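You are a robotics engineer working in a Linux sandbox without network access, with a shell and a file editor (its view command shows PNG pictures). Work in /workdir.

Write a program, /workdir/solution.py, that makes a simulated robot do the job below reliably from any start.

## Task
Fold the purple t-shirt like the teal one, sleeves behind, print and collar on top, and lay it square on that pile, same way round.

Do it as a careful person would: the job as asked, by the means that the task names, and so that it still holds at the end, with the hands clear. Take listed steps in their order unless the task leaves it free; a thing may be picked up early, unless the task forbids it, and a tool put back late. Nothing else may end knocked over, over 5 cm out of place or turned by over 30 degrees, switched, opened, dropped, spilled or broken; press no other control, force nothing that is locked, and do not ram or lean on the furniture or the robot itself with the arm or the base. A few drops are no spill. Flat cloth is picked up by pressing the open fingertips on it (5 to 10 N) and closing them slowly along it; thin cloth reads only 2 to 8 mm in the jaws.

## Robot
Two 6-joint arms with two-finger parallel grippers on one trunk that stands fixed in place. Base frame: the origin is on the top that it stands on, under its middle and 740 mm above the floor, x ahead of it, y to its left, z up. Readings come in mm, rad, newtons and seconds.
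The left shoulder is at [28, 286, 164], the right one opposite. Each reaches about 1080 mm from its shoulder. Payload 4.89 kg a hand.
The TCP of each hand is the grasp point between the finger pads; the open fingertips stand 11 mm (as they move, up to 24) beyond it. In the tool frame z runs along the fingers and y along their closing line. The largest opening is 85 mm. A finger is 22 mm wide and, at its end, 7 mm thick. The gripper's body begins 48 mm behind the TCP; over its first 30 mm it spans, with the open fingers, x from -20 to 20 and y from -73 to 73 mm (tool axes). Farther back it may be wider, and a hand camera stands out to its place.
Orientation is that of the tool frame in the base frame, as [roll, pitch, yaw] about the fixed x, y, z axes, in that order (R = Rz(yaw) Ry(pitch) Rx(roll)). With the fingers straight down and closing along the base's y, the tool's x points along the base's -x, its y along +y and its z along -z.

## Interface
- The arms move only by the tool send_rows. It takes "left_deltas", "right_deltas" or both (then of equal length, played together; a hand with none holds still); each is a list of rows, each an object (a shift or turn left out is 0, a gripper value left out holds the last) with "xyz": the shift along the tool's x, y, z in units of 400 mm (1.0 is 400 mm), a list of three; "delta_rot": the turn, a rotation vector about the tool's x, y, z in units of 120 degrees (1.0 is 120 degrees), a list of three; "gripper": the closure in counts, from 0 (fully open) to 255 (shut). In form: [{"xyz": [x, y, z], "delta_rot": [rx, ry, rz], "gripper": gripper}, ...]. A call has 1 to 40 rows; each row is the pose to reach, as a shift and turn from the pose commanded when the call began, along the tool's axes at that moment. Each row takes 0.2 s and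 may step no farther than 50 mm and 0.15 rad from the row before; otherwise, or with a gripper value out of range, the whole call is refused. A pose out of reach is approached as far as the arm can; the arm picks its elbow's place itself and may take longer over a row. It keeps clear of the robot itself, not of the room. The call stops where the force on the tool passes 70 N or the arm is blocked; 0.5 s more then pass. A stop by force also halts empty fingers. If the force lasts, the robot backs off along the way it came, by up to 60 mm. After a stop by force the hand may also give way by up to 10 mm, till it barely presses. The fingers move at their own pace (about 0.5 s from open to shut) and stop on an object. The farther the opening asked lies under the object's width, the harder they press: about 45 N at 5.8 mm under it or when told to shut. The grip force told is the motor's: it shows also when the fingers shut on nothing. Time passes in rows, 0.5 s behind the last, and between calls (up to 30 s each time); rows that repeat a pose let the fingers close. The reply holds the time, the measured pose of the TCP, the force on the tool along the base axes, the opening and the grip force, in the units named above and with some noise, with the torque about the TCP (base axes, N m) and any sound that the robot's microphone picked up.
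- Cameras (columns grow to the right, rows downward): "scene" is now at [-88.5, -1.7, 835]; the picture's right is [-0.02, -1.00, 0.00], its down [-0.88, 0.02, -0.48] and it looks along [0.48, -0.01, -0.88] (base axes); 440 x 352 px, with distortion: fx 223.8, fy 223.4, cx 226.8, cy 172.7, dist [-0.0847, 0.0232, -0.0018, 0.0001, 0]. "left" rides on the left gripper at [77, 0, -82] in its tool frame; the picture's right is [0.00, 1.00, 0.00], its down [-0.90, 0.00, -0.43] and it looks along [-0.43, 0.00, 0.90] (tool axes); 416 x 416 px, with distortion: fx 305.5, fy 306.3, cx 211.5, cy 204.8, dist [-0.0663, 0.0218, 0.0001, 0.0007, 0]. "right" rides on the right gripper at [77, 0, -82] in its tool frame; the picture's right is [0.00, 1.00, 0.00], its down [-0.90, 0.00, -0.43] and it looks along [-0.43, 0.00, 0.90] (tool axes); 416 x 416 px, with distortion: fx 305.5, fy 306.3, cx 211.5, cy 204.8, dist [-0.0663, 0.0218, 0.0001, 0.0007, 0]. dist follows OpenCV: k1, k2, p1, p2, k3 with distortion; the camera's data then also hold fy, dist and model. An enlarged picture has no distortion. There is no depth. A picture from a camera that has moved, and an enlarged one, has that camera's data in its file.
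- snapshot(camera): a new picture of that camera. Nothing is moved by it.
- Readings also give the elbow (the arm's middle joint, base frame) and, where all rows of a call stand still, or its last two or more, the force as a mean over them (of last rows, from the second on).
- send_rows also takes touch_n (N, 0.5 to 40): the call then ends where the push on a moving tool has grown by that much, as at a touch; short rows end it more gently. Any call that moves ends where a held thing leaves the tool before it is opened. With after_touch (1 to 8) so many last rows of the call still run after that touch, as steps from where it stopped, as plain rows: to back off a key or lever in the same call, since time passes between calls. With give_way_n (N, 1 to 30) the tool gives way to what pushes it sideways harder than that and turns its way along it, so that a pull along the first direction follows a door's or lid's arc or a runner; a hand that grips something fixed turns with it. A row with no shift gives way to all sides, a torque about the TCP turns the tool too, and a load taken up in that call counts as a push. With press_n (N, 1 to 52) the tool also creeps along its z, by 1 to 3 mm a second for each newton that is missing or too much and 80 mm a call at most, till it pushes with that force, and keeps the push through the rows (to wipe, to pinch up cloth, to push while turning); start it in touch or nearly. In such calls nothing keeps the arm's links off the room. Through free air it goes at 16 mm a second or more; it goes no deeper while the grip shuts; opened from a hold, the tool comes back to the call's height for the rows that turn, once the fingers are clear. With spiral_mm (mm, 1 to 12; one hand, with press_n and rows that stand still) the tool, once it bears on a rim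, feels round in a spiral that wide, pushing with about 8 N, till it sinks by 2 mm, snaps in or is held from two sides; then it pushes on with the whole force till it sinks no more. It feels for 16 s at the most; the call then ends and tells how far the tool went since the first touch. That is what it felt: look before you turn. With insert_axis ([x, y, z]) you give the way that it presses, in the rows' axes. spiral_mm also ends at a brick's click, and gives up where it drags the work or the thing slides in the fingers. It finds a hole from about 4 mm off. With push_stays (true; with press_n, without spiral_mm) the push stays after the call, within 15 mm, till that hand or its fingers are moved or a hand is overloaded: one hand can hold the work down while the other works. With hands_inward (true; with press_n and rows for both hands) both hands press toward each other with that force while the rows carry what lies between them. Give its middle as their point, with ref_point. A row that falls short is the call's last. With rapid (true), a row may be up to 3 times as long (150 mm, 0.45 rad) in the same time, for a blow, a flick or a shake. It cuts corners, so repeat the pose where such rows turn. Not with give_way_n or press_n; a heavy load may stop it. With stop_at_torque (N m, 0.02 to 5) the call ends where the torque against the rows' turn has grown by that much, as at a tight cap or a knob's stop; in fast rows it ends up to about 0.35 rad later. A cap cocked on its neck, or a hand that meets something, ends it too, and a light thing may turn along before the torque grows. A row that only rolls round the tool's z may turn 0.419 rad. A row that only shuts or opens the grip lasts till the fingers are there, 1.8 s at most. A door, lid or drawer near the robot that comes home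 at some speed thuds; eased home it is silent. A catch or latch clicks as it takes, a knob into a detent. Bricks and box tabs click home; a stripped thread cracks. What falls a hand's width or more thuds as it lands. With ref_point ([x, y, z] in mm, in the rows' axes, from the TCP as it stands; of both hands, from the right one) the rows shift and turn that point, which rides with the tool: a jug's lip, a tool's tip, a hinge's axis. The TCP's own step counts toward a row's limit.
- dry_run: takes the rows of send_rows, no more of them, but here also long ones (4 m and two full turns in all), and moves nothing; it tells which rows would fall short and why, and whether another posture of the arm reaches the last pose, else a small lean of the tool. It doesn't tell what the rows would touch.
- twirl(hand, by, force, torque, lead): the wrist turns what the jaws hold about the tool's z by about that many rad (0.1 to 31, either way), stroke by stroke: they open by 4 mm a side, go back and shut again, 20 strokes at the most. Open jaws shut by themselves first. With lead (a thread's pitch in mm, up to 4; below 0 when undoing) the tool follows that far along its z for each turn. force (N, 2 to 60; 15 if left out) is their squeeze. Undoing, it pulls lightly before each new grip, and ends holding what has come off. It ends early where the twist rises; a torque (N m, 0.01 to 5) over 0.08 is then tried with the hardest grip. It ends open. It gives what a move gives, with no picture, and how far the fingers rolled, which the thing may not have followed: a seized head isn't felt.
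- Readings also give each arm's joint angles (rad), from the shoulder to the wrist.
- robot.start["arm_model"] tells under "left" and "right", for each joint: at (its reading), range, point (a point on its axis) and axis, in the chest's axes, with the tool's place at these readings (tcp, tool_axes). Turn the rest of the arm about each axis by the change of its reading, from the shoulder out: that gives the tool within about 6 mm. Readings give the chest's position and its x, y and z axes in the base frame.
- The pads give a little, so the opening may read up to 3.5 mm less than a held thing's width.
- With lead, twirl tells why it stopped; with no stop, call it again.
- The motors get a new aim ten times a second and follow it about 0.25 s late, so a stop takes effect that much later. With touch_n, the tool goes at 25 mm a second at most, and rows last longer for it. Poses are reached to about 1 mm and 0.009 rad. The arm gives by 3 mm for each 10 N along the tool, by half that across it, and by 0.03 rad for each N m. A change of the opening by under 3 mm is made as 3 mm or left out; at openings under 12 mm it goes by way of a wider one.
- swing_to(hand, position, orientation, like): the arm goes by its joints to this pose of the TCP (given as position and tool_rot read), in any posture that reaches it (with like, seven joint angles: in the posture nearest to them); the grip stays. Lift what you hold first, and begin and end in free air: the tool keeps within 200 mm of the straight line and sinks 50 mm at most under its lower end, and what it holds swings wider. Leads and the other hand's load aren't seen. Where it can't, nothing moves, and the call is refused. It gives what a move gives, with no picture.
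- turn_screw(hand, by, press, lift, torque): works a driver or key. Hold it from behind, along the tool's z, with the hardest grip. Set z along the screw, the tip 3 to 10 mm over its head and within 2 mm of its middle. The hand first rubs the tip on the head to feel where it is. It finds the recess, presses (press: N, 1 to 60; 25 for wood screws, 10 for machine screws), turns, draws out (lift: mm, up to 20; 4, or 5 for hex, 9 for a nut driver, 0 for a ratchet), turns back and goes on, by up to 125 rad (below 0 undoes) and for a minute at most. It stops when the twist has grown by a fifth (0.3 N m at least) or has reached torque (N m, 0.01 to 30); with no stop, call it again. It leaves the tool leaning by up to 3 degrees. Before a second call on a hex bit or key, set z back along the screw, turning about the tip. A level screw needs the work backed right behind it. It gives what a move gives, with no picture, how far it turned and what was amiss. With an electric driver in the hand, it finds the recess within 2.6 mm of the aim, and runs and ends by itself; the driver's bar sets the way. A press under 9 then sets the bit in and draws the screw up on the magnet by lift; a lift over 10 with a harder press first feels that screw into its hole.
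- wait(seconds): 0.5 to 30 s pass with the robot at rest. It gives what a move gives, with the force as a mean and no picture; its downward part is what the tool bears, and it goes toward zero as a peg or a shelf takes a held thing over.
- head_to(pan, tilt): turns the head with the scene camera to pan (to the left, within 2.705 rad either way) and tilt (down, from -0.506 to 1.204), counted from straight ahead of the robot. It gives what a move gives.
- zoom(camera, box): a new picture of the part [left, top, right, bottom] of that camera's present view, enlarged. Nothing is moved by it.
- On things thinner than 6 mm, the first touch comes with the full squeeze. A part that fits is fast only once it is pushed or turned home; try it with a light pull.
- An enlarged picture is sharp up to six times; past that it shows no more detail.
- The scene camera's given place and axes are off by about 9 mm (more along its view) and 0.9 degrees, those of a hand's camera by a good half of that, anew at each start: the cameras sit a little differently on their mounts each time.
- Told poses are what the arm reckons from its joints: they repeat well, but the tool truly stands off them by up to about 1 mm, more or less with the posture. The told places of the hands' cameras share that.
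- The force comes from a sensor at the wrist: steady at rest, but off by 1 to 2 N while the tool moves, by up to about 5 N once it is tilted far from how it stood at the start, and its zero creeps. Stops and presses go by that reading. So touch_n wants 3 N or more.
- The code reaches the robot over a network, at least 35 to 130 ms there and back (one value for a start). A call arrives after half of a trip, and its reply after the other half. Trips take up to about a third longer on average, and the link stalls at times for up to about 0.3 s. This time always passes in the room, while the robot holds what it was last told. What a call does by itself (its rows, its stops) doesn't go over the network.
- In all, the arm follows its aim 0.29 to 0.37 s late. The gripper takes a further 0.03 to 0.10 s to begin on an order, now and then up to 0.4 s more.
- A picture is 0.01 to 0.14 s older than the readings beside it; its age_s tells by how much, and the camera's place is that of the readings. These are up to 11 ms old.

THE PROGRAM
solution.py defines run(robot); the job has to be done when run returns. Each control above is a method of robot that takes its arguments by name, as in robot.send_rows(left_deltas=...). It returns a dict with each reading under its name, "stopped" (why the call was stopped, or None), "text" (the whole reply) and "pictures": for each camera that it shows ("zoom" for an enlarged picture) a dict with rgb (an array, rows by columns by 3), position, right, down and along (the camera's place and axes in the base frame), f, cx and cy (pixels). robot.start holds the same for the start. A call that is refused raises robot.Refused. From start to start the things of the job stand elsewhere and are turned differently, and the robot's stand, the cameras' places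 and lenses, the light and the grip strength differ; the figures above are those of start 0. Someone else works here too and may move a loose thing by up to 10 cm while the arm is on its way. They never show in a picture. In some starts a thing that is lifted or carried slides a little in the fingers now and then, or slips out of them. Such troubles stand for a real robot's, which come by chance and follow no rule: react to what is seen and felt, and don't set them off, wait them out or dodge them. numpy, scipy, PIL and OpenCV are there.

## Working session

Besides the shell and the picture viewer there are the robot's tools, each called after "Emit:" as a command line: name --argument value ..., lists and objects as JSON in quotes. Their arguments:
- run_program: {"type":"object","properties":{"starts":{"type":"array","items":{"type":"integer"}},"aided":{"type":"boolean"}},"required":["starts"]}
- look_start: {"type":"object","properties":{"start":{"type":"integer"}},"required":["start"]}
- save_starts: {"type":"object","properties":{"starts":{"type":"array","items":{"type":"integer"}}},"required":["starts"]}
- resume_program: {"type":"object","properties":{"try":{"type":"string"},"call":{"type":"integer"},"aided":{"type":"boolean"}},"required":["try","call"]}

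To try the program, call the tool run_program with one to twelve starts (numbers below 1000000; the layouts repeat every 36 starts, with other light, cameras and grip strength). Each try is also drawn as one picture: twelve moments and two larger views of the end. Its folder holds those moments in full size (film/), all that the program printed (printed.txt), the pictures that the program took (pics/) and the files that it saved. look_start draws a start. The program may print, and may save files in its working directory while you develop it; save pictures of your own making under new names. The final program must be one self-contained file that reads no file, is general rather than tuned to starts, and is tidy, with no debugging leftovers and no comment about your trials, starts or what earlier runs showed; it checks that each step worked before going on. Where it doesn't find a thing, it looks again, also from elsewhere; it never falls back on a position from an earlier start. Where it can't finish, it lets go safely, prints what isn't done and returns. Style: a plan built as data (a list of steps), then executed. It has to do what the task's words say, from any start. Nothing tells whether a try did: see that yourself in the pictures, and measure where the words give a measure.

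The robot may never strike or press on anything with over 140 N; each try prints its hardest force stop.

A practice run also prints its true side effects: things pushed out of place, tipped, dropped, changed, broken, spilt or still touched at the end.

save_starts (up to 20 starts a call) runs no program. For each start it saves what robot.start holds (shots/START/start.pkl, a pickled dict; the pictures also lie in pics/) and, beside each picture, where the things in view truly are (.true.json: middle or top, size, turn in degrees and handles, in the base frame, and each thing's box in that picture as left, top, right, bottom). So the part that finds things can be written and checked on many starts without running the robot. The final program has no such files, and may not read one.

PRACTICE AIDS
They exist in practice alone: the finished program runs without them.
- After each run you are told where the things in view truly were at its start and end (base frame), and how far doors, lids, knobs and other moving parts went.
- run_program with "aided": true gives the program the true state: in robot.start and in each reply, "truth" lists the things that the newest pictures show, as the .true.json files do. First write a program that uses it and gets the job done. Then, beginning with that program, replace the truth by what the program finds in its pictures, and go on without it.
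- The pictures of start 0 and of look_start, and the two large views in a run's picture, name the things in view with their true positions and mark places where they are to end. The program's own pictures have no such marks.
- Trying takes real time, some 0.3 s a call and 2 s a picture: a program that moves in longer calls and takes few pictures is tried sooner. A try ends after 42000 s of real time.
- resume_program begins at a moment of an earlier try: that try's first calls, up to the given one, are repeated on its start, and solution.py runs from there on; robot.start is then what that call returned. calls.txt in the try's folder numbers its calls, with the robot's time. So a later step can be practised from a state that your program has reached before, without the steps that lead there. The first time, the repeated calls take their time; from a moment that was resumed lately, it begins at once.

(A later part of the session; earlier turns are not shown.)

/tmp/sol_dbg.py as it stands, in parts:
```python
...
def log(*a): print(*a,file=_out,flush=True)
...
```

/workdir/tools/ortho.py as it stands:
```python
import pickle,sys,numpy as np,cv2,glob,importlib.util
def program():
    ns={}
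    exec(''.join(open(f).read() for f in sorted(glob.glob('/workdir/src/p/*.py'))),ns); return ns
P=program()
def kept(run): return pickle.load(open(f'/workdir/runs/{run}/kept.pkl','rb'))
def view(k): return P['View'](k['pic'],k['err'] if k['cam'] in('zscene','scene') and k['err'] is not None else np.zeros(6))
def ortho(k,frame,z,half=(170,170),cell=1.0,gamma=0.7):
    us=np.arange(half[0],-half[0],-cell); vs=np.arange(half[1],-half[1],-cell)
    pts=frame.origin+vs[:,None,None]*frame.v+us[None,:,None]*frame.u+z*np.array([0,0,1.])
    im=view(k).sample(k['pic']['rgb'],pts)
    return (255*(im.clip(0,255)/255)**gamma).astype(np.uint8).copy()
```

```bash
cd /workdir && cat exp/g3.py; cat src/wrap.py; cat tools/mock.py tools/mockall.sh; cat tools/arm.py
```

```text
MOCK=False
PILES={0:(256,260,77),1:(305,244,109),2:(125,217,106),3:(292,219,121),4:(259,283,76),5:(287,246,102),6:(216,180,69),7:(222,130,80),8:(283,285,70),9:(240,256,79),10:(286,277,112),11:(265,300,70),12:(207,218,71),13:(197,220,97),14:(314,315,70),15:(200,218,85),16:(303,352,116),17:(319,313,105),18:(269,-278,-121),19:(294,344,73),20:(421,305,89),21:(250,-232,-107),22:(285,262,77),23:(273,276,104),24:(307,328,100),25:(299,276,82),26:(297,379,60),27:(326,311,113),28:(250,330,70),29:(241,245,91),30:(208,208,61),31:(302,304,106),32:(40,216,93),33:(324,418,88),34:(318,381,82),35:(230,201,74)}
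EDGE=[550,562,448,486,634,546,484,460,630,564,610,570,444,462,620,390,508,512,648,504,600,646,605,586,546,600,494,564,484,405,505,540,350,490,564,510]
WHICH=[2,7,12,13,15,29,32,6,30,35,3,28,26,33,16,9,11,21,18,0]
class Found(Exception): pass
def run(robot):
    global CAP; CAP=1e9
    spy=Spy(robot); job=Job(spy); spy.job=job; rig=job.rig; G=globals()
    rig.park(); job.follow_pile=lambda:None
    real=G['pick_up']; st={}
    def pick(rig,grips,opening,paths):
        st['paths']=paths; return real(rig,grips,opening,paths)
    G['pick_up']=pick
    rr=rig.reaches
    def reaches(*w):
        st['n']+=1; st['w']=w
        if st['n']>60: raise Found('gave up')
        return rr(*w)
    rig.reaches=reaches
    def stop(s,path,**k):
        w=st['w']; lean=max((leaned(h,p,r)*r.inv()).magnitude() for q in w for h,(p,r) in q.items())
        tl=[round(float(np.arccos(-q['left'][1].apply(UP)[2])),2) for q in (w[2],w[5],w[-2])]
        raise Found(f"try {st['n']} cams "+' '.join(h[0]+str(np.round(r.apply([1,0,0]),1)[:2])+str(np.round(r.apply(UP),1)[:2]) for h,r in s.rotations.items())+f" at l{w[2]['left'][0].round()[:2]} tilts {tl} lean {lean:.2f}")
    Hold.follow=stop
    for n in WHICH:
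        x,y,a=PILES[n]; job.edge=EDGE[n]; job.pile=Pile(Frame(vec(x,y),np.radians(a+90)),180,220)
        S=job.site=choose_site(job.edge,job.pile); job.side={h:SIDE[h]*int(np.sign(S.u[1])) for h in HANDS}
        away=S.v[0]>0; dr=max(S.point(0,436)[0]-job.edge+20,0)
        H=Frame(vec(min(job.edge-42,470) if away else 290,np.clip(S.point(0,200)[1],-70,70)),np.pi if away else 0.)
        job.hem=H,{s:H.point(152*s,0) for s in (1,-1)}
        class O: rim=np.array([S.point(0,436)])
        job.outline=O
        G['find_cuff']=lambda o,f,s,e:(s*200,min(305,(job.edge-16-S.point(200*s,0)[0])/S.v[0]) if away else 305)
        G['find_packet']=lambda o,a:(Frame(S.point(0,206-dr),S.angle),0.)
        log('== layout',n,S.origin[:2],round(S.angle,2))
        for name in ('turn_over','fold_left','fold_right','fold_hem','stack'):
            w=90 if name=='fold_hem' else 152
            job.body=Body(S,{s:S.point(w*s,0) for s in (1,-1)},None); st['n']=0
            try: getattr(job,name)()
            except (Found,Trouble) as e: log('RESULT',name,e)

# ======== development wrapper ========
import pickle, time, traceback
_out=open('log.txt','w')
def log(*a): print(*a,file=_out,flush=True)
SPY=[]; CAP=330
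class Cap(Exception): pass
class Spy:
    def __init__(s,robot):
        SPY.append(s); s._r=robot; s.start=robot.start; s.Refused=robot.Refused; s.tag=''; s.kept=[]; s.t0=time.time(); s.last=robot.start; s.things={}; s.shirt=None; s.note(robot.start)
    def note(s,r):
        T=r.get('truth')
        if T:
            for t in (T['things'] if isinstance(T,dict) else T):
                s.things[t['name']]=t
                if 'purple' in t['name']: s.shirt=t
    def __getattr__(s,name):
        def call(**k):
            if s.last['clock']>CAP: raise Cap('time cap')
            r=getattr(s._r,name)(**k); s.note(r)
            if 'left_position' in r: s.last=r
            if name=='dry_run':
                if 'short' in r['text']: log('   dry:',r['text'][:210].replace('\n',' | '))
            elif name in('snapshot','zoom'):
                for c,p in r['pictures'].items():
                    s.kept.append(dict(cam=('z'+k['camera'] if name=='zoom' else c),tag=s.tag,pic=p,truth=s.shirt,things=dict(s.things),t=s.last['clock'],err=getattr(s,'job',None) and s.job.rig.error,
                        cmd={h:(np.array(s.last[h+'_position']),Rotation.from_euler('xyz',s.last[h+'_tool_rot'])) for h in HANDS}))
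            else:
                hs=[h for h in HANDS if h+'_deltas' in k]
                log(s.tag,name,len(k[hs[0]+'_deltas']) if hs else '','P' if 'press_n' in k else '','t',r['clock'],'real',round(time.time()-s.t0),r['stopped'] or '',*[f"{h[0]}{np.round(r[h+'_position']).astype(int).tolist()} w{r[h+'_width']}" for h in hs])
                if 'short' in r['text'][:400] or 'sound' in r['text'] or 'thud' in r['text']: log('      text:',[l[:200] for l in r['text'].split('\n') if 'short' in l or 'sound' in l or 'thud' in l])
            return r
        return call
    def save(s): pickle.dump(s.kept,open('kept.pkl','wb'))
"""Kinematics-only stand-in for the robot with drawn pictures: flags rows that break limits."""
import sys,pickle,json,copy,os,numpy as np,cv2
from scipy.spatial.transform import Rotation as Rot
sys.path.insert(0,'/workdir/tools')
D={}; src=open('/workdir/src/dev.py').read(); os.makedirs('/tmp/mk',exist_ok=True); os.chdir('/tmp/mk'); exec(src,D)
Chain,V,HANDS=D['Chain'],D['V'],D['HANDS']
PILES={0:(256,260,77),1:(305,244,109),2:(125,217,106),3:(292,219,121),4:(259,283,76),5:(287,246,102),6:(216,180,69),7:(222,130,80),8:(283,285,70),9:(240,256,79),10:(286,277,112),11:(265,300,70),12:(207,218,71),13:(205,220,93),14:(314,315,70),15:(200,218,85),16:(303,352,116),17:(319,313,105),18:(269,-278,-121),19:(294,344,73),20:(421,305,89),21:(250,-232,-107),22:(285,262,77),23:(273,276,104),24:(307,328,100),25:(299,276,82),26:(297,379,60),27:(326,311,113),28:(250,330,70),29:(241,245,91),30:(208,208,61),31:(302,304,106),32:(40,216,93),33:(324,418,88),34:(318,381,82),35:(230,201,74)}
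EDGE=[550,562,448,486,634,546,484,460,630,564,610,570,444,462,620,390,508,512,648,504,600,646,605,586,546,600,494,564,484,405,505,540,350,490,564,510]
HALF=[(156,0),(156,240),(183,235),(230,302),(132,395),(52,430)]
class Mock:
    class Refused(Exception): pass
    def __init__(s,n,g):
        s.n=n; s.g=g
        s.start=pickle.load(open(f'/workdir/shots/{n}/start.pkl','rb'))
        s.start['truth']=json.load(open(f'/workdir/shots/{n}/pics/000_scene.true.json'))
        s.C={h:Chain(s.start['arm_model'][h],V(0,0,164)) for h in HANDS}
        s.q={h:s.C[h].at.copy() for h in HANDS}; s.st=copy.deepcopy(s.start); s.t=0; s.w={h:85 for h in HANDS}
        s.pose={h:(np.array(s.st[h+'_position']),Rot.from_euler('xyz',s.st[h+'_tool_rot'])) for h in HANDS}
        t=0.97; s.head=dict(position=V(-90,0,835),right=V(0,-1,0),down=V(-np.sin(t),0,-np.cos(t)),along=V(np.cos(t),0,-np.sin(t)),f=224,cx=220,cy=176,rgb=np.zeros((352,440,3),np.uint8))
    def rep(s,**k):
        for h in HANDS:
            s.st[h+'_position']=list(s.pose[h][0].round(1)); s.st[h+'_tool_rot']=list(s.pose[h][1].as_euler('xyz')); s.st[h+'_width']=max(4.0,s.w[h])
        s.st['clock']=round(s.t,1); s.st['text']=''; s.st['stopped']=None
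        return {**s.st,**k}
    def play(s,k,dry):
        bad=[]; n=0
        for h in HANDS:
            L=k.get(h+'_deltas')
            if not L: continue
            p0,r0=s.pose[h]; pp,rp=p0,r0; n=len(L); assert n<=40; q0=s.q[h]
            for i,row in enumerate(L):
                p=p0+r0.apply(np.array(row['xyz'])*400); r=r0*Rot.from_rotvec(np.array(row['delta_rot'])*np.radians(120))
                if not dry and (np.linalg.norm(p-pp)>50.01 or (rp.inv()*r).magnitude()>0.1501): bad.append(('STEP',h,i))
                q=s.C[h].ik(p,r,q0)
                if q is None: bad.append(('IK',h,i,p.round())); break
                if ((q<s.C[h].lim[:,0]+.02)|(q>s.C[h].lim[:,1]-.02)).any(): bad.append(('LIM',h,i,p.round(),q.round(2)))
                if not dry and np.abs(q-q0).max()>0.6: bad.append(('FAST',h,i,p.round(),(q-q0).round(2)))
                if not dry and 'gripper' in row: assert 0<=row['gripper']<=255; s.w[h]=85*(1-row['gripper']/255)
                q0=q; pp,rp=p,r
            if not dry: s.pose[h]=(p,r); s.q[h]=q0
        return bad,n
    def send_rows(s,**k):
        bad,n=s.play(k,False)
        if bad: print('!!',s.n,s.spy().tag,bad[:2])
        s.t+=0.2*n+0.65
        return s.rep()
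    def dry_run(s,**k):
        bad,_=s.play(k,True); return dict(text='short '+str(bad[0]) if bad else 'every row is in reach',stopped=None)
    def spy(s): return s.g['SPY'][0]
    def draw(s,p):
        g=s.g; v=g['View'](p); im=np.zeros((352,440,3),np.uint8); im[:]=(150,125,105); F=g['Frame']
        def poly(P,c): cv2.fillPoly(im,[(v.pixel(np.array(P))*16).clip(-1e5,1e5).astype(np.int32)],c,cv2.LINE_AA,4)
        def rect(f,u0,u1,v0,v1,z,c): poly([f.point(u0,v0,z),f.point(u1,v0,z),f.point(u1,v1,z),f.point(u0,v1,z)],c)
        rect(F(V(0,0,0),0),-650,650,-150,EDGE[s.n],0,(135,92,60))
        x,y,a=PILES[s.n]; P=F(V(x,y,0),np.radians(a+90)); rect(P,-88,88,-109,109,34,(60,110,110)); rect(P,-30,30,-60,20,42,(190,185,170)); rect(P,-7,7,20,45,42,(180,140,50))
        tag=s.spy().tag; job=s.spy().job; pu=(85,58,100); S=job.site
        lo=0; dr=max(S.point(0,436)[0]-job.edge+20,0) if S else 0
        def shape(c0,c1,lo):
            poly([S.point(np.clip(u,c0,c1),max(w,lo),5) for u,w in HALF+[(-u,w) for u,w in HALF[::-1]]],pu)
        def hull(P,c): cv2.fillConvexPoly(im,cv2.convexHull(v.pixel(np.array(P)).clip(-1e4,1e4).round().astype(np.int32)),c)
        if tag=='check_hem': h=min(job.edge-42,470); y=np.clip(S.point(0,200)[1],-70,70); rect(F(V(0,y,0),0),-152,152,*((150,h) if S.v[0]>0 else (270,550)),5,pu)
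        elif tag=='fold_hem': rect(S,-92,92,200-dr,436-dr,5,pu)
        elif tag in('check_spread','fold_left'): shape(-300,300,lo)
        elif tag in('check_left','fold_right'): shape(*((-300,92) if job.side['left']>0 else (-92,300)),lo)
        elif tag=='check_strip': shape(-92,92,lo)
        elif tag=='check_packet': rect(S,-92,92,205-dr,430-dr,12,pu)
        elif tag=='check_pile': rect(P,-92,92,-112,112,52,pu); rect(P,-12,12,-60,20,62,(190,185,170))
        elif tag=='take_sleeves':
            H=job.rig.position(job.holder); k=g['SIDE'][job.holder]
            hull([H+V(a,b,c) for a in(-45,45) for b in(-45,45) for c in(-100,-380)]+[H+V(20,-55*k,-465)],pu); hull([H+V(a,b-k*10,c) for a in(-10,10) for b in(-10,10) for c in(-180,-230)],(190,185,170))
        elif tag in('survey','hang_up'):
            t=[t for t in (s.start['truth']['things'] if isinstance(s.start['truth'],dict) else s.start['truth']) if 'purple' in t['name']][0]
            c=np.array(t['centre']); n=np.array(t['neck'])-c; f=F(c,np.arctan2(n[1],n[0])-np.arctan2(-55,25))
            poly([f.point(u,w,3) for u,w in((122,57),(98,-10),(100,-50),(60,-90),(-20,-100),(-80,-70),(-110,-25),(-90,50),(0,110),(50,110),(80,73))],pu)
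        for h in HANDS:
            if tag=='calibrate':
                for lo,hi in (((-11,-7,-14),(11,7,24)),((-11,-13,-30),(11,13,6)),((-20,-50,-110),(20,50,-30))):
                    cv2.fillConvexPoly(im,cv2.convexHull(v.pixel(s.pose[h][0]+s.pose[h][1].apply(g['box_corners'](lo,hi))).round().astype(np.int32)),(50,50,50))
        return {**p,'rgb':im}
    def snapshot(s,camera):
        c=s.head
        if camera!='scene':
            p,r=s.pose[camera]; c=dict(position=p+r.apply([77,0,-82]),right=r.apply([0,1,0]),down=r.apply([-.9,0,-.43]),along=r.apply([-.43,0,.9]),f=260,cx=220,cy=176)
        return s.rep(pictures={camera:s.draw(c)})
    def zoom(s,camera,box):
        assert box[2]>box[0] and box[3]>box[1]
        k=min(440/(box[2]-box[0]),352/(box[3]-box[1])); p=dict(s.head)
        p['f']=224*k; p['cx']=220+(220-(box[0]+box[2])/2)*k; p['cy']=176+(176-(box[1]+box[3])/2)*k
        return s.rep(pictures={'zoom':s.draw(p)})
    def __getattr__(s,a): return lambda **k: s.rep()
if __name__=='__main__':
    for n in sys.argv[1:]:
        g={'__name__':'sol'}; exec(open('/workdir/solution.py').read(),g); g['MOCK']=True; g['MOCK_START']=int(n); m=Mock(int(n),g); g['run'](m); print(n,'t',round(m.t))
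#!/bin/bash
cd /workdir
one(){ n=$1; mkdir -p /tmp/mk$n; sed "s#/tmp/mk#/tmp/mk$n#g" tools/mock.py > /tmp/mk$n/mock.py; (python3 /tmp/mk$n/mock.py $n 2>&1 | cut -c1-200 | tr '\n' ' '; echo "dry $(grep -c dry /tmp/mk$n/log.txt)") > /tmp/mock_$n.txt; }
export -f one
echo "$@" | tr ' ' '\n' | xargs -P 2 -I{} bash -c 'one {}'
for n in "$@"; do cat /tmp/mock_$n.txt; done
import sys,pickle,os; sys.path.insert(0,'/workdir/tools')
from ortho import *
from scipy.spatial.transform import Rotation as Rot
D={}; _c=os.getcwd(); os.makedirs('/tmp/mk',exist_ok=True); os.chdir('/tmp/mk'); exec(open('/workdir/src/dev.py').read(),D); os.chdir(_c)
S0=pickle.load(open('/workdir/shots/0/start.pkl','rb'))
CH={h:D['Chain'](S0['arm_model'][h],np.array([0,0,164.])) for h in('left','right')}
def joints(h,p,r):
    C=CH[h]; q=C.at.copy(); p0,r0=C.tcp,Rot.from_matrix(C.rot)
    for s in np.linspace(0,1,9)[1:]:
        pp,rr=P['between'](h,(p0,r0),(p,r),s); q=C.ik(pp,rr,q)
        if q is None: return None
    return C.fk(q)[2],q
```

```bash
cd /workdir && python3 - <<'E'
import re
L=open('runs/019_start0/log.txt').read().split('\n')
cur=None; buf=[]
import collections
for l in L:
    if l.startswith('== layout'): cur=l; buf=[]
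    elif 'RESULT' in l:
        if 'gave up' in l or int(re.search(r'try (\d+)',l).group(1))>=8:
            print(cur,l[:60])
            c=collections.Counter(re.sub(r'\d+(\.\d+)?','N',b)[:200] for b in buf)
            for b in buf[:3]: print('    ',b[:330])
            print('    ',len(buf))
        buf=[]
    else: buf.append(l)
E
```

```text
== layout 2 [ 88. -56.] -0.14 RESULT fold_hem try 27 cams l[0.1 0.9][-0.1 -0.4] r[-0.1 -1.
        dry: left hand would fall short: row 15 (row 15: the arm would meet the robot's body; short by 24.0 mm and 0.0 rad; another posture of the arm reaches the last pose)
        dry: left hand would fall short: row 15 (row 15: the arm would meet the robot's body; short by 18.0 mm and 0.052 rad; another posture of the arm reaches the last pose)
        dry: left hand would fall short: row 15 (row 15: the arm would meet the robot's body; short by 18.0 mm and 0.0 rad; another posture of the arm reaches the last pose)
     13
== layout 2 [ 88. -56.] -0.14 RESULT stack gave up
        dry: left hand would fall short: row 16, 17, 18, 19 (row 16: the arm would meet the robot's body; short by 15.0 mm and 0.052 rad; another posture of the arm reaches the last pose)
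        dry: left hand would fall short: row 16, 17, 18 (row 16: the arm would meet the robot's body; short by 37.0 mm and 0.14 rad; another posture of the arm reaches the last pose)
        dry: left hand would fall short: row 17, 18, 19, 20, 21, 22, 23 (row 17: the arm would meet the robot's body; short by 37.0 mm and 0.105 rad; another posture of the arm reaches the last pose) | right hand would fall s
     3
== layout 7 [ 128. -136.] 0.0 RESULT turn_over try 11 cams l[0. 1.][-0.  -0.1] r[-0. -1.][
        dry: left hand would fall short: row 14 (row 14: joint 3 at its end (1 is at the shoulder); short by 22.0 mm and 0.0 rad; another posture of the arm reaches the last pose) | right hand would fall short: row 24 (row 24
        dry: left hand would fall short: row 14 (row 14: joint 3 at its end (1 is at the shoulder); short by 22.0 mm and 0.0 rad; another posture of the arm reaches the last pose)
        dry: left hand would fall short: row 14 (row 14: joint 3 at its end (1 is at the shoulder); short by 22.0 mm and 0.0 rad; another posture of the arm reaches the last pose) | right hand would fall short: row 22, 23, 24
     10
== layout 7 [ 128. -136.] 0.0 RESULT fold_right gave up
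        dry: right hand would fall short: row 14, 15, 16, 17, 18 (row 14: the arm would meet the robot's body; short by 5.0 mm and 0.0 rad; another posture of the arm reaches the last pose)
        dry: right hand would fall short: row 14, 15, 16, 17, 18 (row 14: the arm would meet the robot's body; short by 5.0 mm and 0.0 rad; another posture of the arm reaches the last pose)
        dry: right hand would fall short: row 16, 17, 18, 19, 20 (row 16: the arm would meet the robot's body; short by 5.0 mm and 0.0 rad; another posture of the arm reaches the last pose)
     36
== layout 12 [ 88. -56.] -0.14 RESULT fold_hem try 27 cams l[0.1 0.9][-0.1 -0.4] r[-0.1 -1.
        dry: left hand would fall short: row 15 (row 15: the arm would meet the robot's body; short by 24.0 mm and 0.0 rad; another posture of the arm reaches the last pose)
        dry: left hand would fall short: row 15 (row 15: the arm would meet the robot's body; short by 18.0 mm and 0.052 rad; another posture of the arm reaches the last pose)
        dry: left hand would fall short: row 15 (row 15: the arm would meet the robot's body; short by 18.0 mm and 0.0 rad; another posture of the arm reaches the last pose)
     13
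== layout 13 [ 88. -56.] -0.21 RESULT stack gave up
        dry: left hand would fall short: row 16, 17, 18, 19, 20, 21 (row 16: the arm would meet the robot's body; short by 20.0 mm and 0.07 rad; another posture of the arm reaches the last pose)
        dry: left hand would fall short: row 16, 17, 18, 19, 20, 21 (row 16: the arm would meet the robot's body; short by 20.0 mm and 0.07 rad; another posture of the arm reaches the last pose)
        dry: left hand would fall short: row 16, 17, 18, 19, 20, 21, 22 (row 16: the arm would meet the robot's body; short by 32.0 mm and 0.122 rad; another posture of the arm reaches the last pose)
     30
== layout 15 [ 88. -56.] -0.14 RESULT fold_hem try 27 cams l[0.1 0.9][-0.1 -0.4] r[-0.1 -1.
        dry: left hand would fall short: row 15 (row 15: the arm would meet the robot's body; short by 24.0 mm and 0.0 rad; another posture of the arm reaches the last pose)
        dry: left hand would fall short: row 15 (row 15: the arm would meet the robot's body; short by 18.0 mm and 0.052 rad; another posture of the arm reaches the last pose)
        dry: left hand would fall short: row 15 (row 15: the arm would meet the robot's body; short by 18.0 mm and 0.0 rad; another posture of the arm reaches the last pose)
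     13
== layout 15 [ 88. -56.] -0.14 RESULT stack try 10 cams l[0.1 1. ][0.  0.1] r[-0.1 -1. ][0.
        dry: left hand would fall short: row 17 (row 17: the arm would meet the robot's body; short by 6.0 mm and 0.0 rad; another posture of the arm reaches the last pose)
        dry: left hand would fall short: row 17 (row 17: the arm would meet the robot's body; short by 6.0 mm and 0.0 rad; another posture of the arm reaches the last pose)
        dry: left hand would fall short: row 17, 18 (row 17: the arm would meet the robot's body; short by 43.0 mm and 0.0 rad; another posture of the arm reaches the last pose)
     5
== layout 29 [ 88. -56.] -0.14 RESULT fold_hem try 27 cams l[0.1 0.9][-0.1 -0.4] r[-0.1 -1.
        dry: left hand would fall short: row 15 (row 15: the arm would meet the robot's body; short by 24.0 mm and 0.0 rad; another posture of the arm reaches the last pose)
        dry: left hand would fall short: row 15 (row 15: the arm would meet the robot's body; short by 18.0 mm and 0.052 rad; another posture of the arm reaches the last pose)
        dry: left hand would fall short: row 15 (row 15: the arm would meet the robot's body; short by 18.0 mm and 0.0 rad; another posture of the arm reaches the last pose)
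     13
== layout 32 [ 80. -56.] -0.21 RESULT fold_right try 11 cams r[ 0.9 -0.2][ 0.3 -0.1] l[-0.9
        dry: left hand would fall short: row 10, 11 (row 10: the arm would meet the other arm; short by 40.0 mm and 0.052 rad; another posture of the arm reaches the last pose)
        dry: right hand would fall short: row 26, 27, 28 (row 26: the arm would meet the robot's body; short by 9.0 mm and 0.035 rad; no clear posture reaches the last pose from here; it does with the tool turned by [-0.14,
        dry: left hand would fall short: row 10 (row 10: the arm would meet the other arm; short by 23.0 mm and 0.035 rad; another posture of the arm reaches the last pose)
     9
== layout 32 [ 80. -56.] -0.21 RESULT fold_hem try 51 cams l[0.2 0.8][-0.1 -0.5] r[-0.2 -1.
        dry: left hand would fall short: row 15 (row 15: the arm would meet the robot's body; short by 28.0 mm and 0.0 rad; another posture of the arm reaches the last pose)
        dry: left hand would fall short: row 16 (row 16: the arm would meet the robot's body; short by 20.0 mm and 0.07 rad; another posture of the arm reaches the last pose)
        dry: left hand would fall short: row 15 (row 15: the arm would meet the robot's body; short by 24.0 mm and 0.0 rad; another posture of the arm reaches the last pose)
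     25
== layout 32 [ 80. -56.] -0.21 RESULT stack gave up
        dry: left hand would fall short: row 17, 18, 19, 20, 21, 22, 23, 24, 25 (row 17: the arm would meet the robot's body; short by 4.0 mm and 0.017 rad; no clear posture reaches the last pose from here; it does with the
        dry: left hand would fall short: row 17, 18, 19, 20, 21, 22, 23, 24, 25 (row 17: the arm would meet the robot's body; short by 4.0 mm and 0.017 rad; no clear posture reaches the last pose from here; it does with the
     2
== layout 6 [ 88. -56.] -0.28 RESULT turn_over try 31 cams l[0.  0.9][-0.  -0.4] r[-0. -1.
        dry: left hand would fall short: row 14 (row 14: joint 3 at its end (1 is at the shoulder); short by 53.0 mm and 0.0 rad; another posture of the arm reaches the last pose)
        dry: left hand would fall short: row 14 (row 14: joint 3 at its end (1 is at the shoulder); short by 53.0 mm and 0.0 rad; another posture of the arm reaches the last pose)
        dry: left hand would fall short: row 14 (row 14: joint 3 at its end (1 is at the shoulder); short by 53.0 mm and 0.0 rad; another posture of the arm reaches the last pose)
     30
== layout 6 [ 88. -56.] -0.28 RESULT fold_right try 29 cams r[ 1.  -0.3][ 0.1 -0. ] l[-0.9
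        dry: left hand would fall short: row 9, 10, 13 (row 9: the arm would meet the other arm; short by 41.0 mm and 0.052 rad; another posture of the arm reaches the last pose) | right hand would fall short: row 24, 25, 26,
        dry: left hand would fall short: row 9, 10, 11 (row 9: the arm would meet the other arm; short by 4.0 mm and 0.0 rad; another posture of the arm reaches the last pose)
        dry: left hand would fall short: row 9 (row 9: the arm would meet the other arm; short by 13.0 mm and 0.017 rad; another posture of the arm reaches the last pose) | right hand would fall short: row 24, 25, 26, 27 (row
     15
== layout 30 [ 88. -48.] -0.28 RESULT turn_over try 31 cams l[0.  0.9][-0.  -0.4] r[-0. -1.
        dry: left hand would fall short: row 14 (row 14: joint 3 at its end (1 is at the shoulder); short by 47.0 mm and 0.0 rad; another posture of the arm reaches the last pose)
        dry: left hand would fall short: row 14 (row 14: joint 3 at its end (1 is at the shoulder); short by 47.0 mm and 0.0 rad; another posture of the arm reaches the last pose)
        dry: left hand would fall short: row 14 (row 14: joint 3 at its end (1 is at the shoulder); short by 47.0 mm and 0.0 rad; another posture of the arm reaches the last pose)
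     30
== layout 30 [ 88. -48.] -0.28 RESULT fold_right try 12 cams r[ 1.  -0.3][ 0.1 -0. ] l[-0.9
        dry: left hand would fall short: row 9, 10 (row 9: the arm would meet the other arm; short by 29.0 mm and 0.035 rad; another posture of the arm reaches the last pose) | right hand would fall short: row 24, 25, 26, 27 
        dry: left hand would fall short: row 10, 11 (row 10: the arm would meet the other arm; short by 35.0 mm and 0.035 rad; another posture of the arm reaches the last pose)
        dry: left hand would fall short: row 9, 10, 11 (row 9: the arm would meet the other arm; short by 13.0 mm and 0.017 rad; another posture of the arm reaches the last pose) | right hand would fall short: row 29 (row 29:
     6
== layout 35 [ 88. -56.] -0.28 RESULT turn_over try 31 cams l[0.  0.9][-0.  -0.4] r[-0. -1.
        dry: left hand would fall short: row 13 (row 13: joint 3 at its end (1 is at the shoulder); short by 5.0 mm and 0.0 rad; another posture of the arm reaches the last pose)
        dry: left hand would fall short: row 13 (row 13: joint 3 at its end (1 is at the shoulder); short by 5.0 mm and 0.0 rad; another posture of the arm reaches the last pose)
        dry: left hand would fall short: row 13 (row 13: joint 3 at its end (1 is at the shoulder); short by 5.0 mm and 0.0 rad; another posture of the arm reaches the last pose)
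     30
== layout 35 [ 88. -56.] -0.28 RESULT fold_right try 29 cams r[ 1.  -0.3][ 0.1 -0. ] l[-0.9
        dry: left hand would fall short: row 9, 10, 13 (row 9: the arm would meet the other arm; short by 41.0 mm and 0.052 rad; another posture of the arm reaches the last pose) | right hand would fall short: row 24, 25, 26,
        dry: left hand would fall short: row 9, 10, 11 (row 9: the arm would meet the other arm; short by 4.0 mm and 0.0 rad; another posture of the arm reaches the last pose)
        dry: left hand would fall short: row 9 (row 9: the arm would meet the other arm; short by 13.0 mm and 0.017 rad; another posture of the arm reaches the last pose) | right hand would fall short: row 24, 25, 26, 27 (row
     15
== layout 3 [ 88. -48.] -0.28 RESULT turn_over try 25 cams l[0.  0.9][-0.  -0.4] r[-0. -1.
        dry: left hand would fall short: row 14 (row 14: joint 3 at its end (1 is at the shoulder); short by 45.0 mm and 0.0 rad; another posture of the arm reaches the last pose)
        dry: left hand would fall short: row 14 (row 14: joint 3 at its end (1 is at the shoulder); short by 45.0 mm and 0.0 rad; another posture of the arm reaches the last pose)
        dry: left hand would fall short: row 14 (row 14: joint 3 at its end (1 is at the shoulder); short by 45.0 mm and 0.0 rad; another posture of the arm reaches the last pose)
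     24
== layout 3 [ 88. -48.] -0.28 RESULT fold_right try 12 cams r[ 1.  -0.3][ 0.1 -0. ] l[-0.9
        dry: left hand would fall short: row 9, 10 (row 9: the arm would meet the other arm; short by 29.0 mm and 0.035 rad; another posture of the arm reaches the last pose) | right hand would fall short: row 24, 25, 26, 27 
        dry: left hand would fall short: row 10, 11 (row 10: the arm would meet the other arm; short by 35.0 mm and 0.035 rad; another posture of the arm reaches the last pose)
        dry: left hand would fall short: row 9, 10, 11 (row 9: the arm would meet the other arm; short by 13.0 mm and 0.017 rad; another posture of the arm reaches the last pose) | right hand would fall short: row 29 (row 29:
     6
== layout 28 [ 88. -48.] -0.14 RESULT stack try 58 cams l[0.1 1. ][0.  0.3] r[-0.1 -1. ][0.
        dry: left hand would fall short: row 17 (row 17: the arm would meet the other arm; short by 32.0 mm and 0.0 rad; another posture of the arm reaches the last pose) | right hand would fall short: row 17 (row 17: the arm
        dry: left hand would fall short: row 17, 18 (row 17: the arm would meet the other arm; short by 28.0 mm and 0.0 rad; another posture of the arm reaches the last pose) | right hand would fall short: row 17 (row 17: the
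        dry: left hand would fall short: row 16, 17 (row 16: the arm would meet the other arm; short by 25.0 mm and 0.052 rad; another posture of the arm reaches the last pose) | right hand would fall short: row 16 (row 16: t
     32
== layout 33 [ 88. -48.] -0.14 RESULT stack try 8 cams l[0.1 1. ][0. 0.] r[-0.1 -1. ][0.  0
        dry: right hand would fall short: row 20, 21, 22 (row 20: joint 3 at its end (1 is at the shoulder); short by 13.0 mm and 0.0 rad; no clear posture reaches the last pose from here; it does with the tool turned by [0
        dry: right hand would fall short: row 22 (row 22: joint 3 at its end (1 is at the shoulder); short by 22.0 mm and 0.0 rad; no clear posture reaches the last pose from here)
        dry: right hand would fall short: row 20, 21, 22 (row 20: joint 3 at its end (1 is at the shoulder); short by 13.0 mm and 0.0 rad; no clear posture reaches the last pose from here; it does with the tool turned by [0
     4
== layout 16 [ 96. -32.] 0.0 RESULT stack gave up
        dry: right hand would fall short: row 14, 15, 16, 17, 18, 19, 20, 21 (row 14: joint 3 at its end (1 is at the shoulder); short by 13.0 mm and 0.052 rad; no clear posture reaches the last pose from here)
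        dry: right hand would fall short: row 15, 16, 17, 18, 19, 20, 21 (row 15: joint 3 at its end (1 is at the shoulder); short by 32.0 mm and 0.087 rad; no clear posture reaches the last pose from here)
        dry: right hand would fall short: row 14, 15, 16, 17, 18, 19, 20, 21 (row 14: joint 3 at its end (1 is at the shoulder); short by 13.0 mm and 0.052 rad; no clear posture reaches the last pose from here)
     35
== layout 18 [592.  88.] 3.0 RESULT fold_hem try 25 cams l[0.1 1. ][-0.  -0.1] r[-0.1 -1.
        dry: left hand would fall short: row 25 (row 25: the arm would meet the robot's body; short by 16.0 mm and 0.07 rad; another posture of the arm reaches the last pose)
        dry: left hand would fall short: row 35 (row 35: the arm would meet the robot's body; short by 16.0 mm and 0.07 rad; another posture of the arm reaches the last pose)
        dry: left hand would fall short: row 25 (row 25: the arm would meet the robot's body; short by 16.0 mm and 0.07 rad; another posture of the arm reaches the last pose)
     15
```

```bash
cd /workdir && for d in runs/01[5-8]_start*; do echo $d $(grep '^stack' $d/log.txt | grep ' P ' | head -2 | cut -c1-120); done; grep -n "def stack" -A48 src/p_old3/5_steps.py
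```

```text
runs/015_start0 stack send_rows 6 P t 160.6 real 2396 l[342, -10, 32] w7.2 r[332, -140, 32] w4.5
runs/015_start1 stack send_rows 6 P t 165.3 real 2384 l[331, -24, 32] w7.0 r[313, -154, 33] w8.6
runs/015_start14 stack send_rows 6 P t 150.2 real 2066 l[397, 8, 32] w7.1 r[393, -123, 33] w8.0
runs/015_start18
runs/015_start20 stack send_rows 6 P t 159.7 real 2145 l[373, -1, 37] w8.1 r[393, -132, 32] w8.8
runs/015_start21
runs/015_start26 stack send_rows 6 P t 164.1 real 2309 l[334, 43, 35] w8.4 r[324, -89, 33] w4.9
runs/015_start3 stack send_rows 6 P t 166.7 real 2308 l[322, -43, 32] w7.6 r[292, -170, 34] w7.2
runs/015_start30 stack send_rows 6 P t 163.1 real 2407 l[327, -9, 32] w6.9 r[322, -141, 36] w8.5
runs/015_start5 stack send_rows 6 P t 165.1 real 2275 l[333, -12, 33] w7.2 r[325, -142, 36] w7.6
runs/015_start6 stack send_rows 6 P t 180.6 real 2433 l[326, -48, 33] w7.3 r[287, -174, 32] w8.4
runs/015_start9 stack send_rows 6 P t 159.3 real 2165 l[344, -13, 32] w6.9 r[325, -141, 34] w8.0
runs/016_start12 stack send_rows 6 P t 139.5 real 2167 l[213, -116, 32] w6.0 r[215, -248, 32] w6.4
runs/016_start13
runs/016_start15
runs/016_start18
runs/016_start2
runs/016_start21
runs/016_start26 stack send_rows 6 P t 180.3 real 2694 l[322, 49, 32] w7.6 r[317, -84, 33] w6.8
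runs/016_start29
runs/016_start30 stack send_rows 6 P t 145.9 real 2093 l[328, -16, 34] w8.7 r[307, -146, 34] w7.1
runs/016_start32
runs/016_start5 stack send_rows 6 P t 163.0 real 2348 l[337, -22, 33] w8.0 r[312, -150, 32] w7.2
runs/016_start7
runs/017_start32
runs/018_start38 stack send_rows 6 P t 162.2 real 1273 l[213, -114, 28] w3.2
runs/018_start43
runs/018_start48 stack send_rows 6 P t 140.3 real 1530 l[223, -109, 33] w5.9 r[219, -240, 32] w4.1
runs/018_start49 stack send_rows 6 P t 148.1 real 1340 l[223, -143, 29] w4.0
runs/018_start51 stack send_rows 6 P t 127.8 real 1357 l[167, -66, 34] w4.2 r[178, -196, 33] w3.4
runs/018_start52 stack send_rows 6 P t 182.3 real 2062 l[315, 41, 31] w7.2 r[316, -91, 32] w6.8
runs/018_start54 stack send_rows 6 P t 176.5 real 2067 l[391, 174, 35] w6.5 r[370, 43, 34] w8.5
runs/018_start57
runs/018_start65 stack send_rows 6 P t 137.8 real 1563 l[156, -48, 32] w6.4 r[159, -180, 32] w5.9
runs/018_start68
runs/018_start69 stack send_rows 6 P t 173.2 real 1954 l[308, 40, 32] w6.4 r[314, -94, 32] w6.0
runs/018_start71
369:    def stack(self):
370-        """Lifts the packet by its fold and lays it on the pile, which turns the print up."""
371-        frame, slope = find_packet(self.outline, self.site.angle)
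372-        gripped = 44 if self.hem_first else 24  # how much of the packet stays above the fingertips
373-        hanging = PACKET_LENGTH - gripped
374-
375-        def path(spots, tilt, pull=LAST_PULL, sideways=0.0):
376-            """The hands hold the fold at these u. Where it is askew, they keep the middle line straight."""
377-            pile = self.pile.frame
378-            change = tipped(-pile.v, tilt, wrap(pile.angle + np.pi - frame.angle))
379-            steps = [({hand: frame.point(u, v, z - slope * u) for hand, u in spots.items()}, LEVEL)
380-                     for v, z in ((50, 130), (110, hanging + 115))]
381-            curve = [(hanging + 28, hanging + 50)] + trailing_curve(hanging, 10)[1:-1] + [(-pull, 0)]
382-            for ahead, height in curve:
383-                askew = slope * (pile.v - min(height / hanging, 1) * (pile.v + UP))
384-                middle = pile.point(0 if height else sideways, LAST_PULL + gripped - PACKET_LENGTH / 2 + ahead,
385-                                    PILE_TOP + 12 + height)
386-                steps.append(({hand: middle + u * (askew - pile.u) for hand, u in spots.items()}, change))
387-            return steps
388-
389-        tilts = 0.6, 0.3, 0.0
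390-        for spots in ({hand: side * SIDE_GAP for hand, side in self.side.items()}, {"left": 0}, {"right": 0}):
391-            grips = {hand: (frame.point(u, 11 + slope * u, 12), frame.angle) for hand, u in spots.items()}
392-            with suppress(OutOfReach):
393-                hold, index = pick_up(self.rig, grips, 46, [path(spots, tilt) for tilt in tilts])
394-                break
395-        else:
396-            raise Trouble("the hands cannot take the packet to the pile")
397-        hold.follow(path(spots, tilts[index])[:2], rest=1)
398-        self.follow_pile()
399-        laying = path(spots, tilts[index])[2:]
400-        hold.follow(laying[:1], step=40, rest=3)
401-        hold.follow(laying[1:-1], step=30)
402-        laying = path(spots, tilts[index], *self.last_pull())
403-        with suppress(Trouble):
404-            hold.follow(laying[-1:], step=15)
405-        hold.slip_off(laying, 28)
406-
407-    def last_pull(self):
408-        """How far the packet has to be drawn on and sideways for its print to lie over the teal one's."""
409-        pile = self.pile.frame
410-        with suppress(Trouble):
411-            view = self.rig.look(pile.origin - 170, pile.origin + 170)
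412-            u, v = pile.local(find_print(view, "purple", PILE_TOP + 20)[1])
413-            pull = v - pile.local(self.pile.bud)[1] + 6
414-            if abs(u) < 35 and abs(pull - LAST_PULL) < 45:
415-                return max(pull, -4), np.clip(-u, -12, 12)
416-        return LAST_PULL, 0.0
417-
```

```bash
cd /workdir && cat tools/packs.py; cat exp/h1.py; sed -n 1,60p src/dev.py | head -80; grep -n "class Chain" -A40 src/dev.py
```

```text
import sys; sys.path.insert(0,'/workdir/tools')
from ortho import *
# packs.py RUN starts: packet before stacking (mirrored, as if turned over) above the result
A=[];B=[]; c=0.95
for n in sys.argv[2].split(','):
    K=kept(f'{sys.argv[1]}_start{n}')
    L=[k for k in K if k['tag']=='check_packet']
    if not L: continue
    k=L[-1]; v=view(k); o=P['Outline'](v,v.colour('purple'),12,'s')
    ang=float([l for l in open(f'/workdir/runs/{sys.argv[1]}_start{n}/log.txt') if l.startswith('site')][-1].split()[-1])
    f,w,d=o.box(ang); u,vv=f.local(o.rim)
    e=(abs(u)<65)&(vv<0); sl,off=np.polyfit(u[e],vv[e],1)
    st=np.arange(-85,75,10.); lo,hi=P['rim_span'](o,f,st); ms,mo=np.polyfit(st,(lo+hi)/2,1)
    im=ortho(k,f,12,half=(125,140),cell=c)[:,::-1].copy(); h,ww=im.shape[:2]
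    cv2.rectangle(im,(int(ww/2-94.5/c),int(h/2-114.5/c)),(int(ww/2+94.5/c),int(h/2+114.5/c)),(255,255,0),1)
    cv2.putText(im,f"{n} {w:.0f}x{d:.0f} skew {np.degrees(np.arctan(sl)+np.arctan(ms)):.1f}",(3,16),0,0.5,(255,255,0),1); A.append(im)
    k=K[-1]; T=[t for kk in K for name,t in kk['things'].items() if 'teal' in name]
    F=P['Frame'](np.array(T[-1]['centre']),np.radians(T[-1]['yaw']+90)) if T else P['find_pile'](view([k for k in K if k['tag']=='survey'][-1])).frame
    im=ortho(k,F,58,half=(125,140),cell=c)
    cv2.rectangle(im,(int(ww/2-94.5/c),int(h/2-114.5/c)),(int(ww/2+94.5/c),int(h/2+114.5/c)),(255,255,0),1)
    t=k['truth']
    if t:
        C=np.array([F.local(np.array(q)) for q in t['corners']])
        for u,v in list(C)+[F.local(np.array(t['neck']))]: cv2.circle(im,(int(ww/2-u/c),int(h/2-v/c)),3,(0,255,0),-1)
        print(n,'u',C[:,0].min().round(),C[:,0].max().round(),'v',C[:,1].min().round(),'neck',np.round(F.local(np.array(t['neck']))),'top',t['top_z'],'hem',[np.round(F.local(np.array(q))).astype(int).tolist() for q in t['own_corners'][:2]])
    B.append(im)
m=int(sys.argv[3]) if len(sys.argv)>3 else 6
A+=[A[0]*0]*(-len(A)%m); B+=[B[0]*0]*(-len(B)%m)
cv2.imwrite('/workdir/view/b.png',np.vstack([np.hstack(X[i:i+m]) for i in range(0,len(A),m) for X in (A,B)])[...,::-1])

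STARTS={(348, -59): 0, (293, -31): 1, (257, -36): 2, (320, -118): 3, (370, -100): 4, (320, -120): 5, (305, -124): 6, (233, -93): 7, (359, -54): 8, (410, -144): 9, (338, -99): 10, (295, -89): 11, (270, -157): 12, (236, -50): 13, (430, -115): 14, (229, -34): 15, (245, 20): 16, (314, -7): 17, (121, 156): 18, (271, 21): 19, (369, -79): 20, (131, 156): 21, (340, -122): 22, (366, -104): 23, (387, -93): 24, (420, -76): 25, (260, 73): 26, (297, -31): 27, (302, 11): 28, (156, -90): 29, (246, -111): 30, (283, -53): 31, (179, -66): 32, (262, -8): 33, (286, -64): 34, (247, -79): 35}
MOCK=False
_run=run
SETBACKS=2
def top_views(job):
    rig=job.rig; p=job.pile.frame; hand='left' if p.origin[1]>0 else 'right'; q=aim(0,QUARTER+0.3)
    for P in (at(p.origin,400)+vec(70,0),at(p.origin,400)+vec(150,-60*SIDE[hand])):
        if rig.reaches({hand:(P,q),OTHER[hand]:(vec(560,300*SIDE[OTHER[hand]],380),None)}):
            rig.move({hand:(P,q),OTHER[hand]:(vec(560,300*SIDE[OTHER[hand]],380),None)},opening=85,rest=1); rig.hand_view(hand); break
    rig.park()
def run(robot):
    spy=Spy(robot)
    def wrapped(f):
        def g(job):
            spy.job=job; spy.tag=f.__name__
            try: f(job)
            except Exception as e:
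                log('!!',f.__name__,repr(e)); raise
            finally:
                if f.__name__=='check_pile':
                    spy.tag='top'
                    with suppress(Trouble): top_views(job)
                spy.save()
            if f.__name__ in('survey','turn_over'): log('site',job.edge,job.pile.frame.origin.round(),round(job.pile.frame.angle,2),job.site.origin,round(job.site.angle,2))
        return g
    lp=Job.sight_collar
    def sight_collar(job,frame,expected):
        r=lp(job,frame,expected); log('COLLAR',round(expected),round(r),'x',frame.point(0,r)[0].round(),'edge',job.edge); return r
    Job.sight_collar=sight_collar
    W={s.action:wrapped(s.action) for s in PLAN}
    PLAN[:]=[s._replace(action=W[s.action],back_to=W[s.back_to]) for s in PLAN]
    try: _run(spy)
    except Exception as e: print(repr(e)); log(traceback.format_exc())
    spy.save()
import time
import cv2
import numpy as np
from scipy.spatial.transform import Rotation as Rot, Slerp

_out=open('log.txt','w')
def log(*a): print(*a,file=_out,flush=True)
HANDS = ('left', 'right')
DOWN = Rot.from_matrix(np.diag([-1., 1, -1]))
def down(yaw=0.0, pitch=0.0, roll=0.0):
    return Rot.from_euler('z', yaw) * Rot.from_euler('y', pitch) * Rot.from_euler('x', roll) * DOWN
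def frame(z, x):
    z=np.array(z,float); z/=np.linalg.norm(z); x=np.array(x,float); x-=z*(x@z); x/=np.linalg.norm(x)
    return Rot.from_matrix(np.c_[x,np.cross(z,x),z])
def V(*a): return np.array(a,float)
def project(p,P):
    d=np.asarray(P,float)-p['position']
    z=d@p['along']; x=d@p['right']/z; y=d@p['down']/z
    if 'dist' in p:
        k1,k2,p1,p2,k3=p['dist']; r=x*x+y*y; s=1+k1*r+k2*r*r+k3*r**3
        x,y=x*s+2*p1*x*y+p2*(r+2*x*x),y*s+p1*(r+2*y*y)+2*p2*x*y
    return np.stack([p['f']*x+p['cx'],p.get('fy',p['f'])*y+p['cy']],-1)

class R:
    def __init__(s, robot):
        s.r=robot; s.last=robot.start; s.cmd={}; s.t0=time.time(); s.cam=dict(robot.start.get('pictures',{}))
        for h in HANDS: s.sync(h)
    def meas(s,h): return np.array(s.last[h+'_position']),Rot.from_euler('xyz',s.last[h+'_tool_rot'])
    def sync(s,h): s.cmd[h]=s.meas(h)
    def say(s,tag,hs=HANDS):
        l=s.last
        log(tag,'t',l['clock'],'real',round(time.time()-s.t0),'stop',l['stopped'],*[f"{h[0]} {l[h+'_position']} F{l[h+'_contact_force']} w{l[h+'_width']} g{l[h+'_finger_force']}" for h in hs])
        extra=[x for x in l['text'].split('\n') if not x.startswith(('left','right','clock','chest','head pan'))]
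        if extra: log('    ',extra)
    def rows(s, paths, **kw):
        """paths: hand -> list of (p, r, grip)"""
        n=max(len(v) for v in paths.values())
        for i in range(0,n,40):
            a={}
            for h,L in paths.items():
                L=(L+[L[-1]]*n)[i:min(n,i+40)]
                p0,r0=s.cmd[h]
                a[h+'_deltas']=[dict(xyz=list(r0.inv().apply(p-p0)/400),delta_rot=list((r0.inv()*r).as_rotvec()/np.radians(120)),**({} if g is None else {'gripper':int(g)})) for p,r,g in L]
                s.cmd[h]=(L[-1][0],L[-1][1])
            s.last=s.r.send_rows(**a,**kw)
            for h in paths:
                if np.linalg.norm(s.meas(h)[0]-s.cmd[h][0])>12 and 'press_n' not in kw: print('SHORT',h,s.last['clock'],s.cmd[h][0].round(),s.last[h+'_position'],s.last['stopped'])
                if s.last['stopped'] or 'press_n' in kw or np.linalg.norm(s.meas(h)[0]-s.cmd[h][0])>6: s.sync(h)
            if s.last['stopped']: break
        s.say('rows %d'%n,list(paths))
        return s.last
    def go(s, *ways, step=40, turn=0.13, grip=None, hold=0, **kw):
        """each way: hand -> (p, r)"""
        hs=[h for h in HANDS if any(h in w for w in ways)]
        cur={h:s.cmd[h] for h in hs}; P={h:[] for h in hs}
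        for w in ways:
            g={h:(np.array(w[h][0],float) if w[h][0] is not None else cur[h][0],w[h][1] if w[h][1] is not None else cur[h][1]) if h in w else cur[h] for h in hs}
            g={h:(p,lean(h,p,q)) for h,(p,q) in g.items()}
            n=max([1]+[int(np.ceil(max(np.linalg.norm(g[h][0]-cur[h][0])/w.get('step',step),(cur[h][1].inv()*g[h][1]).magnitude()/turn))) for h in hs])
            for h in hs:
96:class Chain:
97-    """Kinematics of one arm."""
98-    USED=[0,1,3,4,5,6]
99-    def __init__(s, model, chest):
100-        u=s.USED
101-        s.at=np.array(model['at'])[u]; s.lim=np.array(model['range'])[u]
102-        s.pt=np.array(model['point'])[u]+chest; ax=np.array(model['axis'])[u]; s.ax=ax/np.linalg.norm(ax,axis=1)[:,None]
103-        s.tcp=np.array(model['tcp'])+chest; s.rot=Rot.from_matrix(np.array(model['tool_axes']).T).as_matrix()
104-    def fk(s,q):
105-        Rs=Rot.from_rotvec(s.ax*(q-s.at)[:,None]).as_matrix()
106-        Rm=np.eye(3); t=np.zeros(3); P=np.empty((6,3)); A=np.empty((6,3))
107-        for i in range(6):
108-            P[i]=Rm@s.pt[i]+t; A[i]=Rm@s.ax[i]
109-            Rm=Rm@Rs[i]; t=P[i]-Rm@s.pt[i]
110-        return Rm@s.tcp+t,Rm@s.rot,P,A
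111-    def ik(s,p,r,q):
112-        Rg=r.as_matrix(); q=q.copy()
113-        for _ in range(30):
114-            t,Rm,P,A=s.fk(q)
115-            e=np.r_[p-t,300*Rot.from_matrix(Rg@Rm.T).as_rotvec()]
116-            if np.abs(e).max()<0.5: return q
117-            J=np.r_[np.cross(A,t-P).T,300*A.T]
118-            d=J.T@np.linalg.solve(J@J.T+25*np.eye(6),e)
119-            q+=d*min(1,0.4/np.abs(d).max())
120-        return None
121-def aim(az,el,spin=0.0):
122-    """tool pointing at azimuth az, el below horizontal; camera underneath"""
123-    return Rot.from_euler('z',az)*Rot.from_euler('y',el-np.pi/2)*DOWN*Rot.from_euler('z',spin)
124-
125-OTHER={'left':'right','right':'left'}; SG={'left':-1,'right':1}
126-def w2g(w): return int(round(255*(1-w/85)))
127-def campose(target, dist, az, el, flip=False):
128-    a=V(np.cos(az)*np.cos(el),np.sin(az)*np.cos(el),-np.sin(el))
129-    dn=V(np.cos(az)*np.sin(el),np.sin(az)*np.sin(el),np.cos(el))*(-1 if flip else 1)
130-    C=np.c_[np.cross(dn,a),dn,a]
131-    T=np.c_[V(0,1,0),V(-0.9036,0,-0.4284),V(-0.4284,0,0.9036)]
132-    Rm=Rot.from_matrix(C@T.T)
133-    return np.array(target)-a*dist-Rm.apply(V(77,0,-82)),Rm
134-def unit(v): v=np.array(v,float); return v/np.linalg.norm(v)
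135-def XY(p,z=0): return V(p[0],p[1],z)
136-def pinch(r,G,w=40,z=28,press=7,pre=None):
```

```bash
cd /workdir && python3 tools/packs.py 018 38,49,48,51,65,54,69,52 4
```

```text
38 u 191.0 557.0 v -201.0 neck [363. -10.] top 53.0 hem [[282, -134], [235, -100]]
49 u -73.0 84.0 v -127.0 neck [ 10. 101.] top 89.0 hem [[24, 41], [6, 40]]
48 u -82.0 99.0 v -102.0 neck [-4. 72.] top 90.0 hem [[37, 43], [-30, 67]]
51 u -87.0 92.0 v -107.0 neck [-32. 109.] top 93.0 hem [[-3, 66], [-41, 69]]
65 u -81.0 97.0 v -87.0 neck [-18. 112.] top 81.0 hem [[4, 79], [-31, 65]]
54 u -85.0 101.0 v -108.0 neck [-2. 97.] top 79.0 hem [[64, 89], [-61, 100]]
69 u -82.0 79.0 v -98.0 neck [-11. 108.] top 88.0 hem [[28, 81], [-34, 64]]
52 u -70.0 87.0 v -96.0 neck [-11. 104.] top 90.0 hem [[39, 76], [-30, 70]]
```

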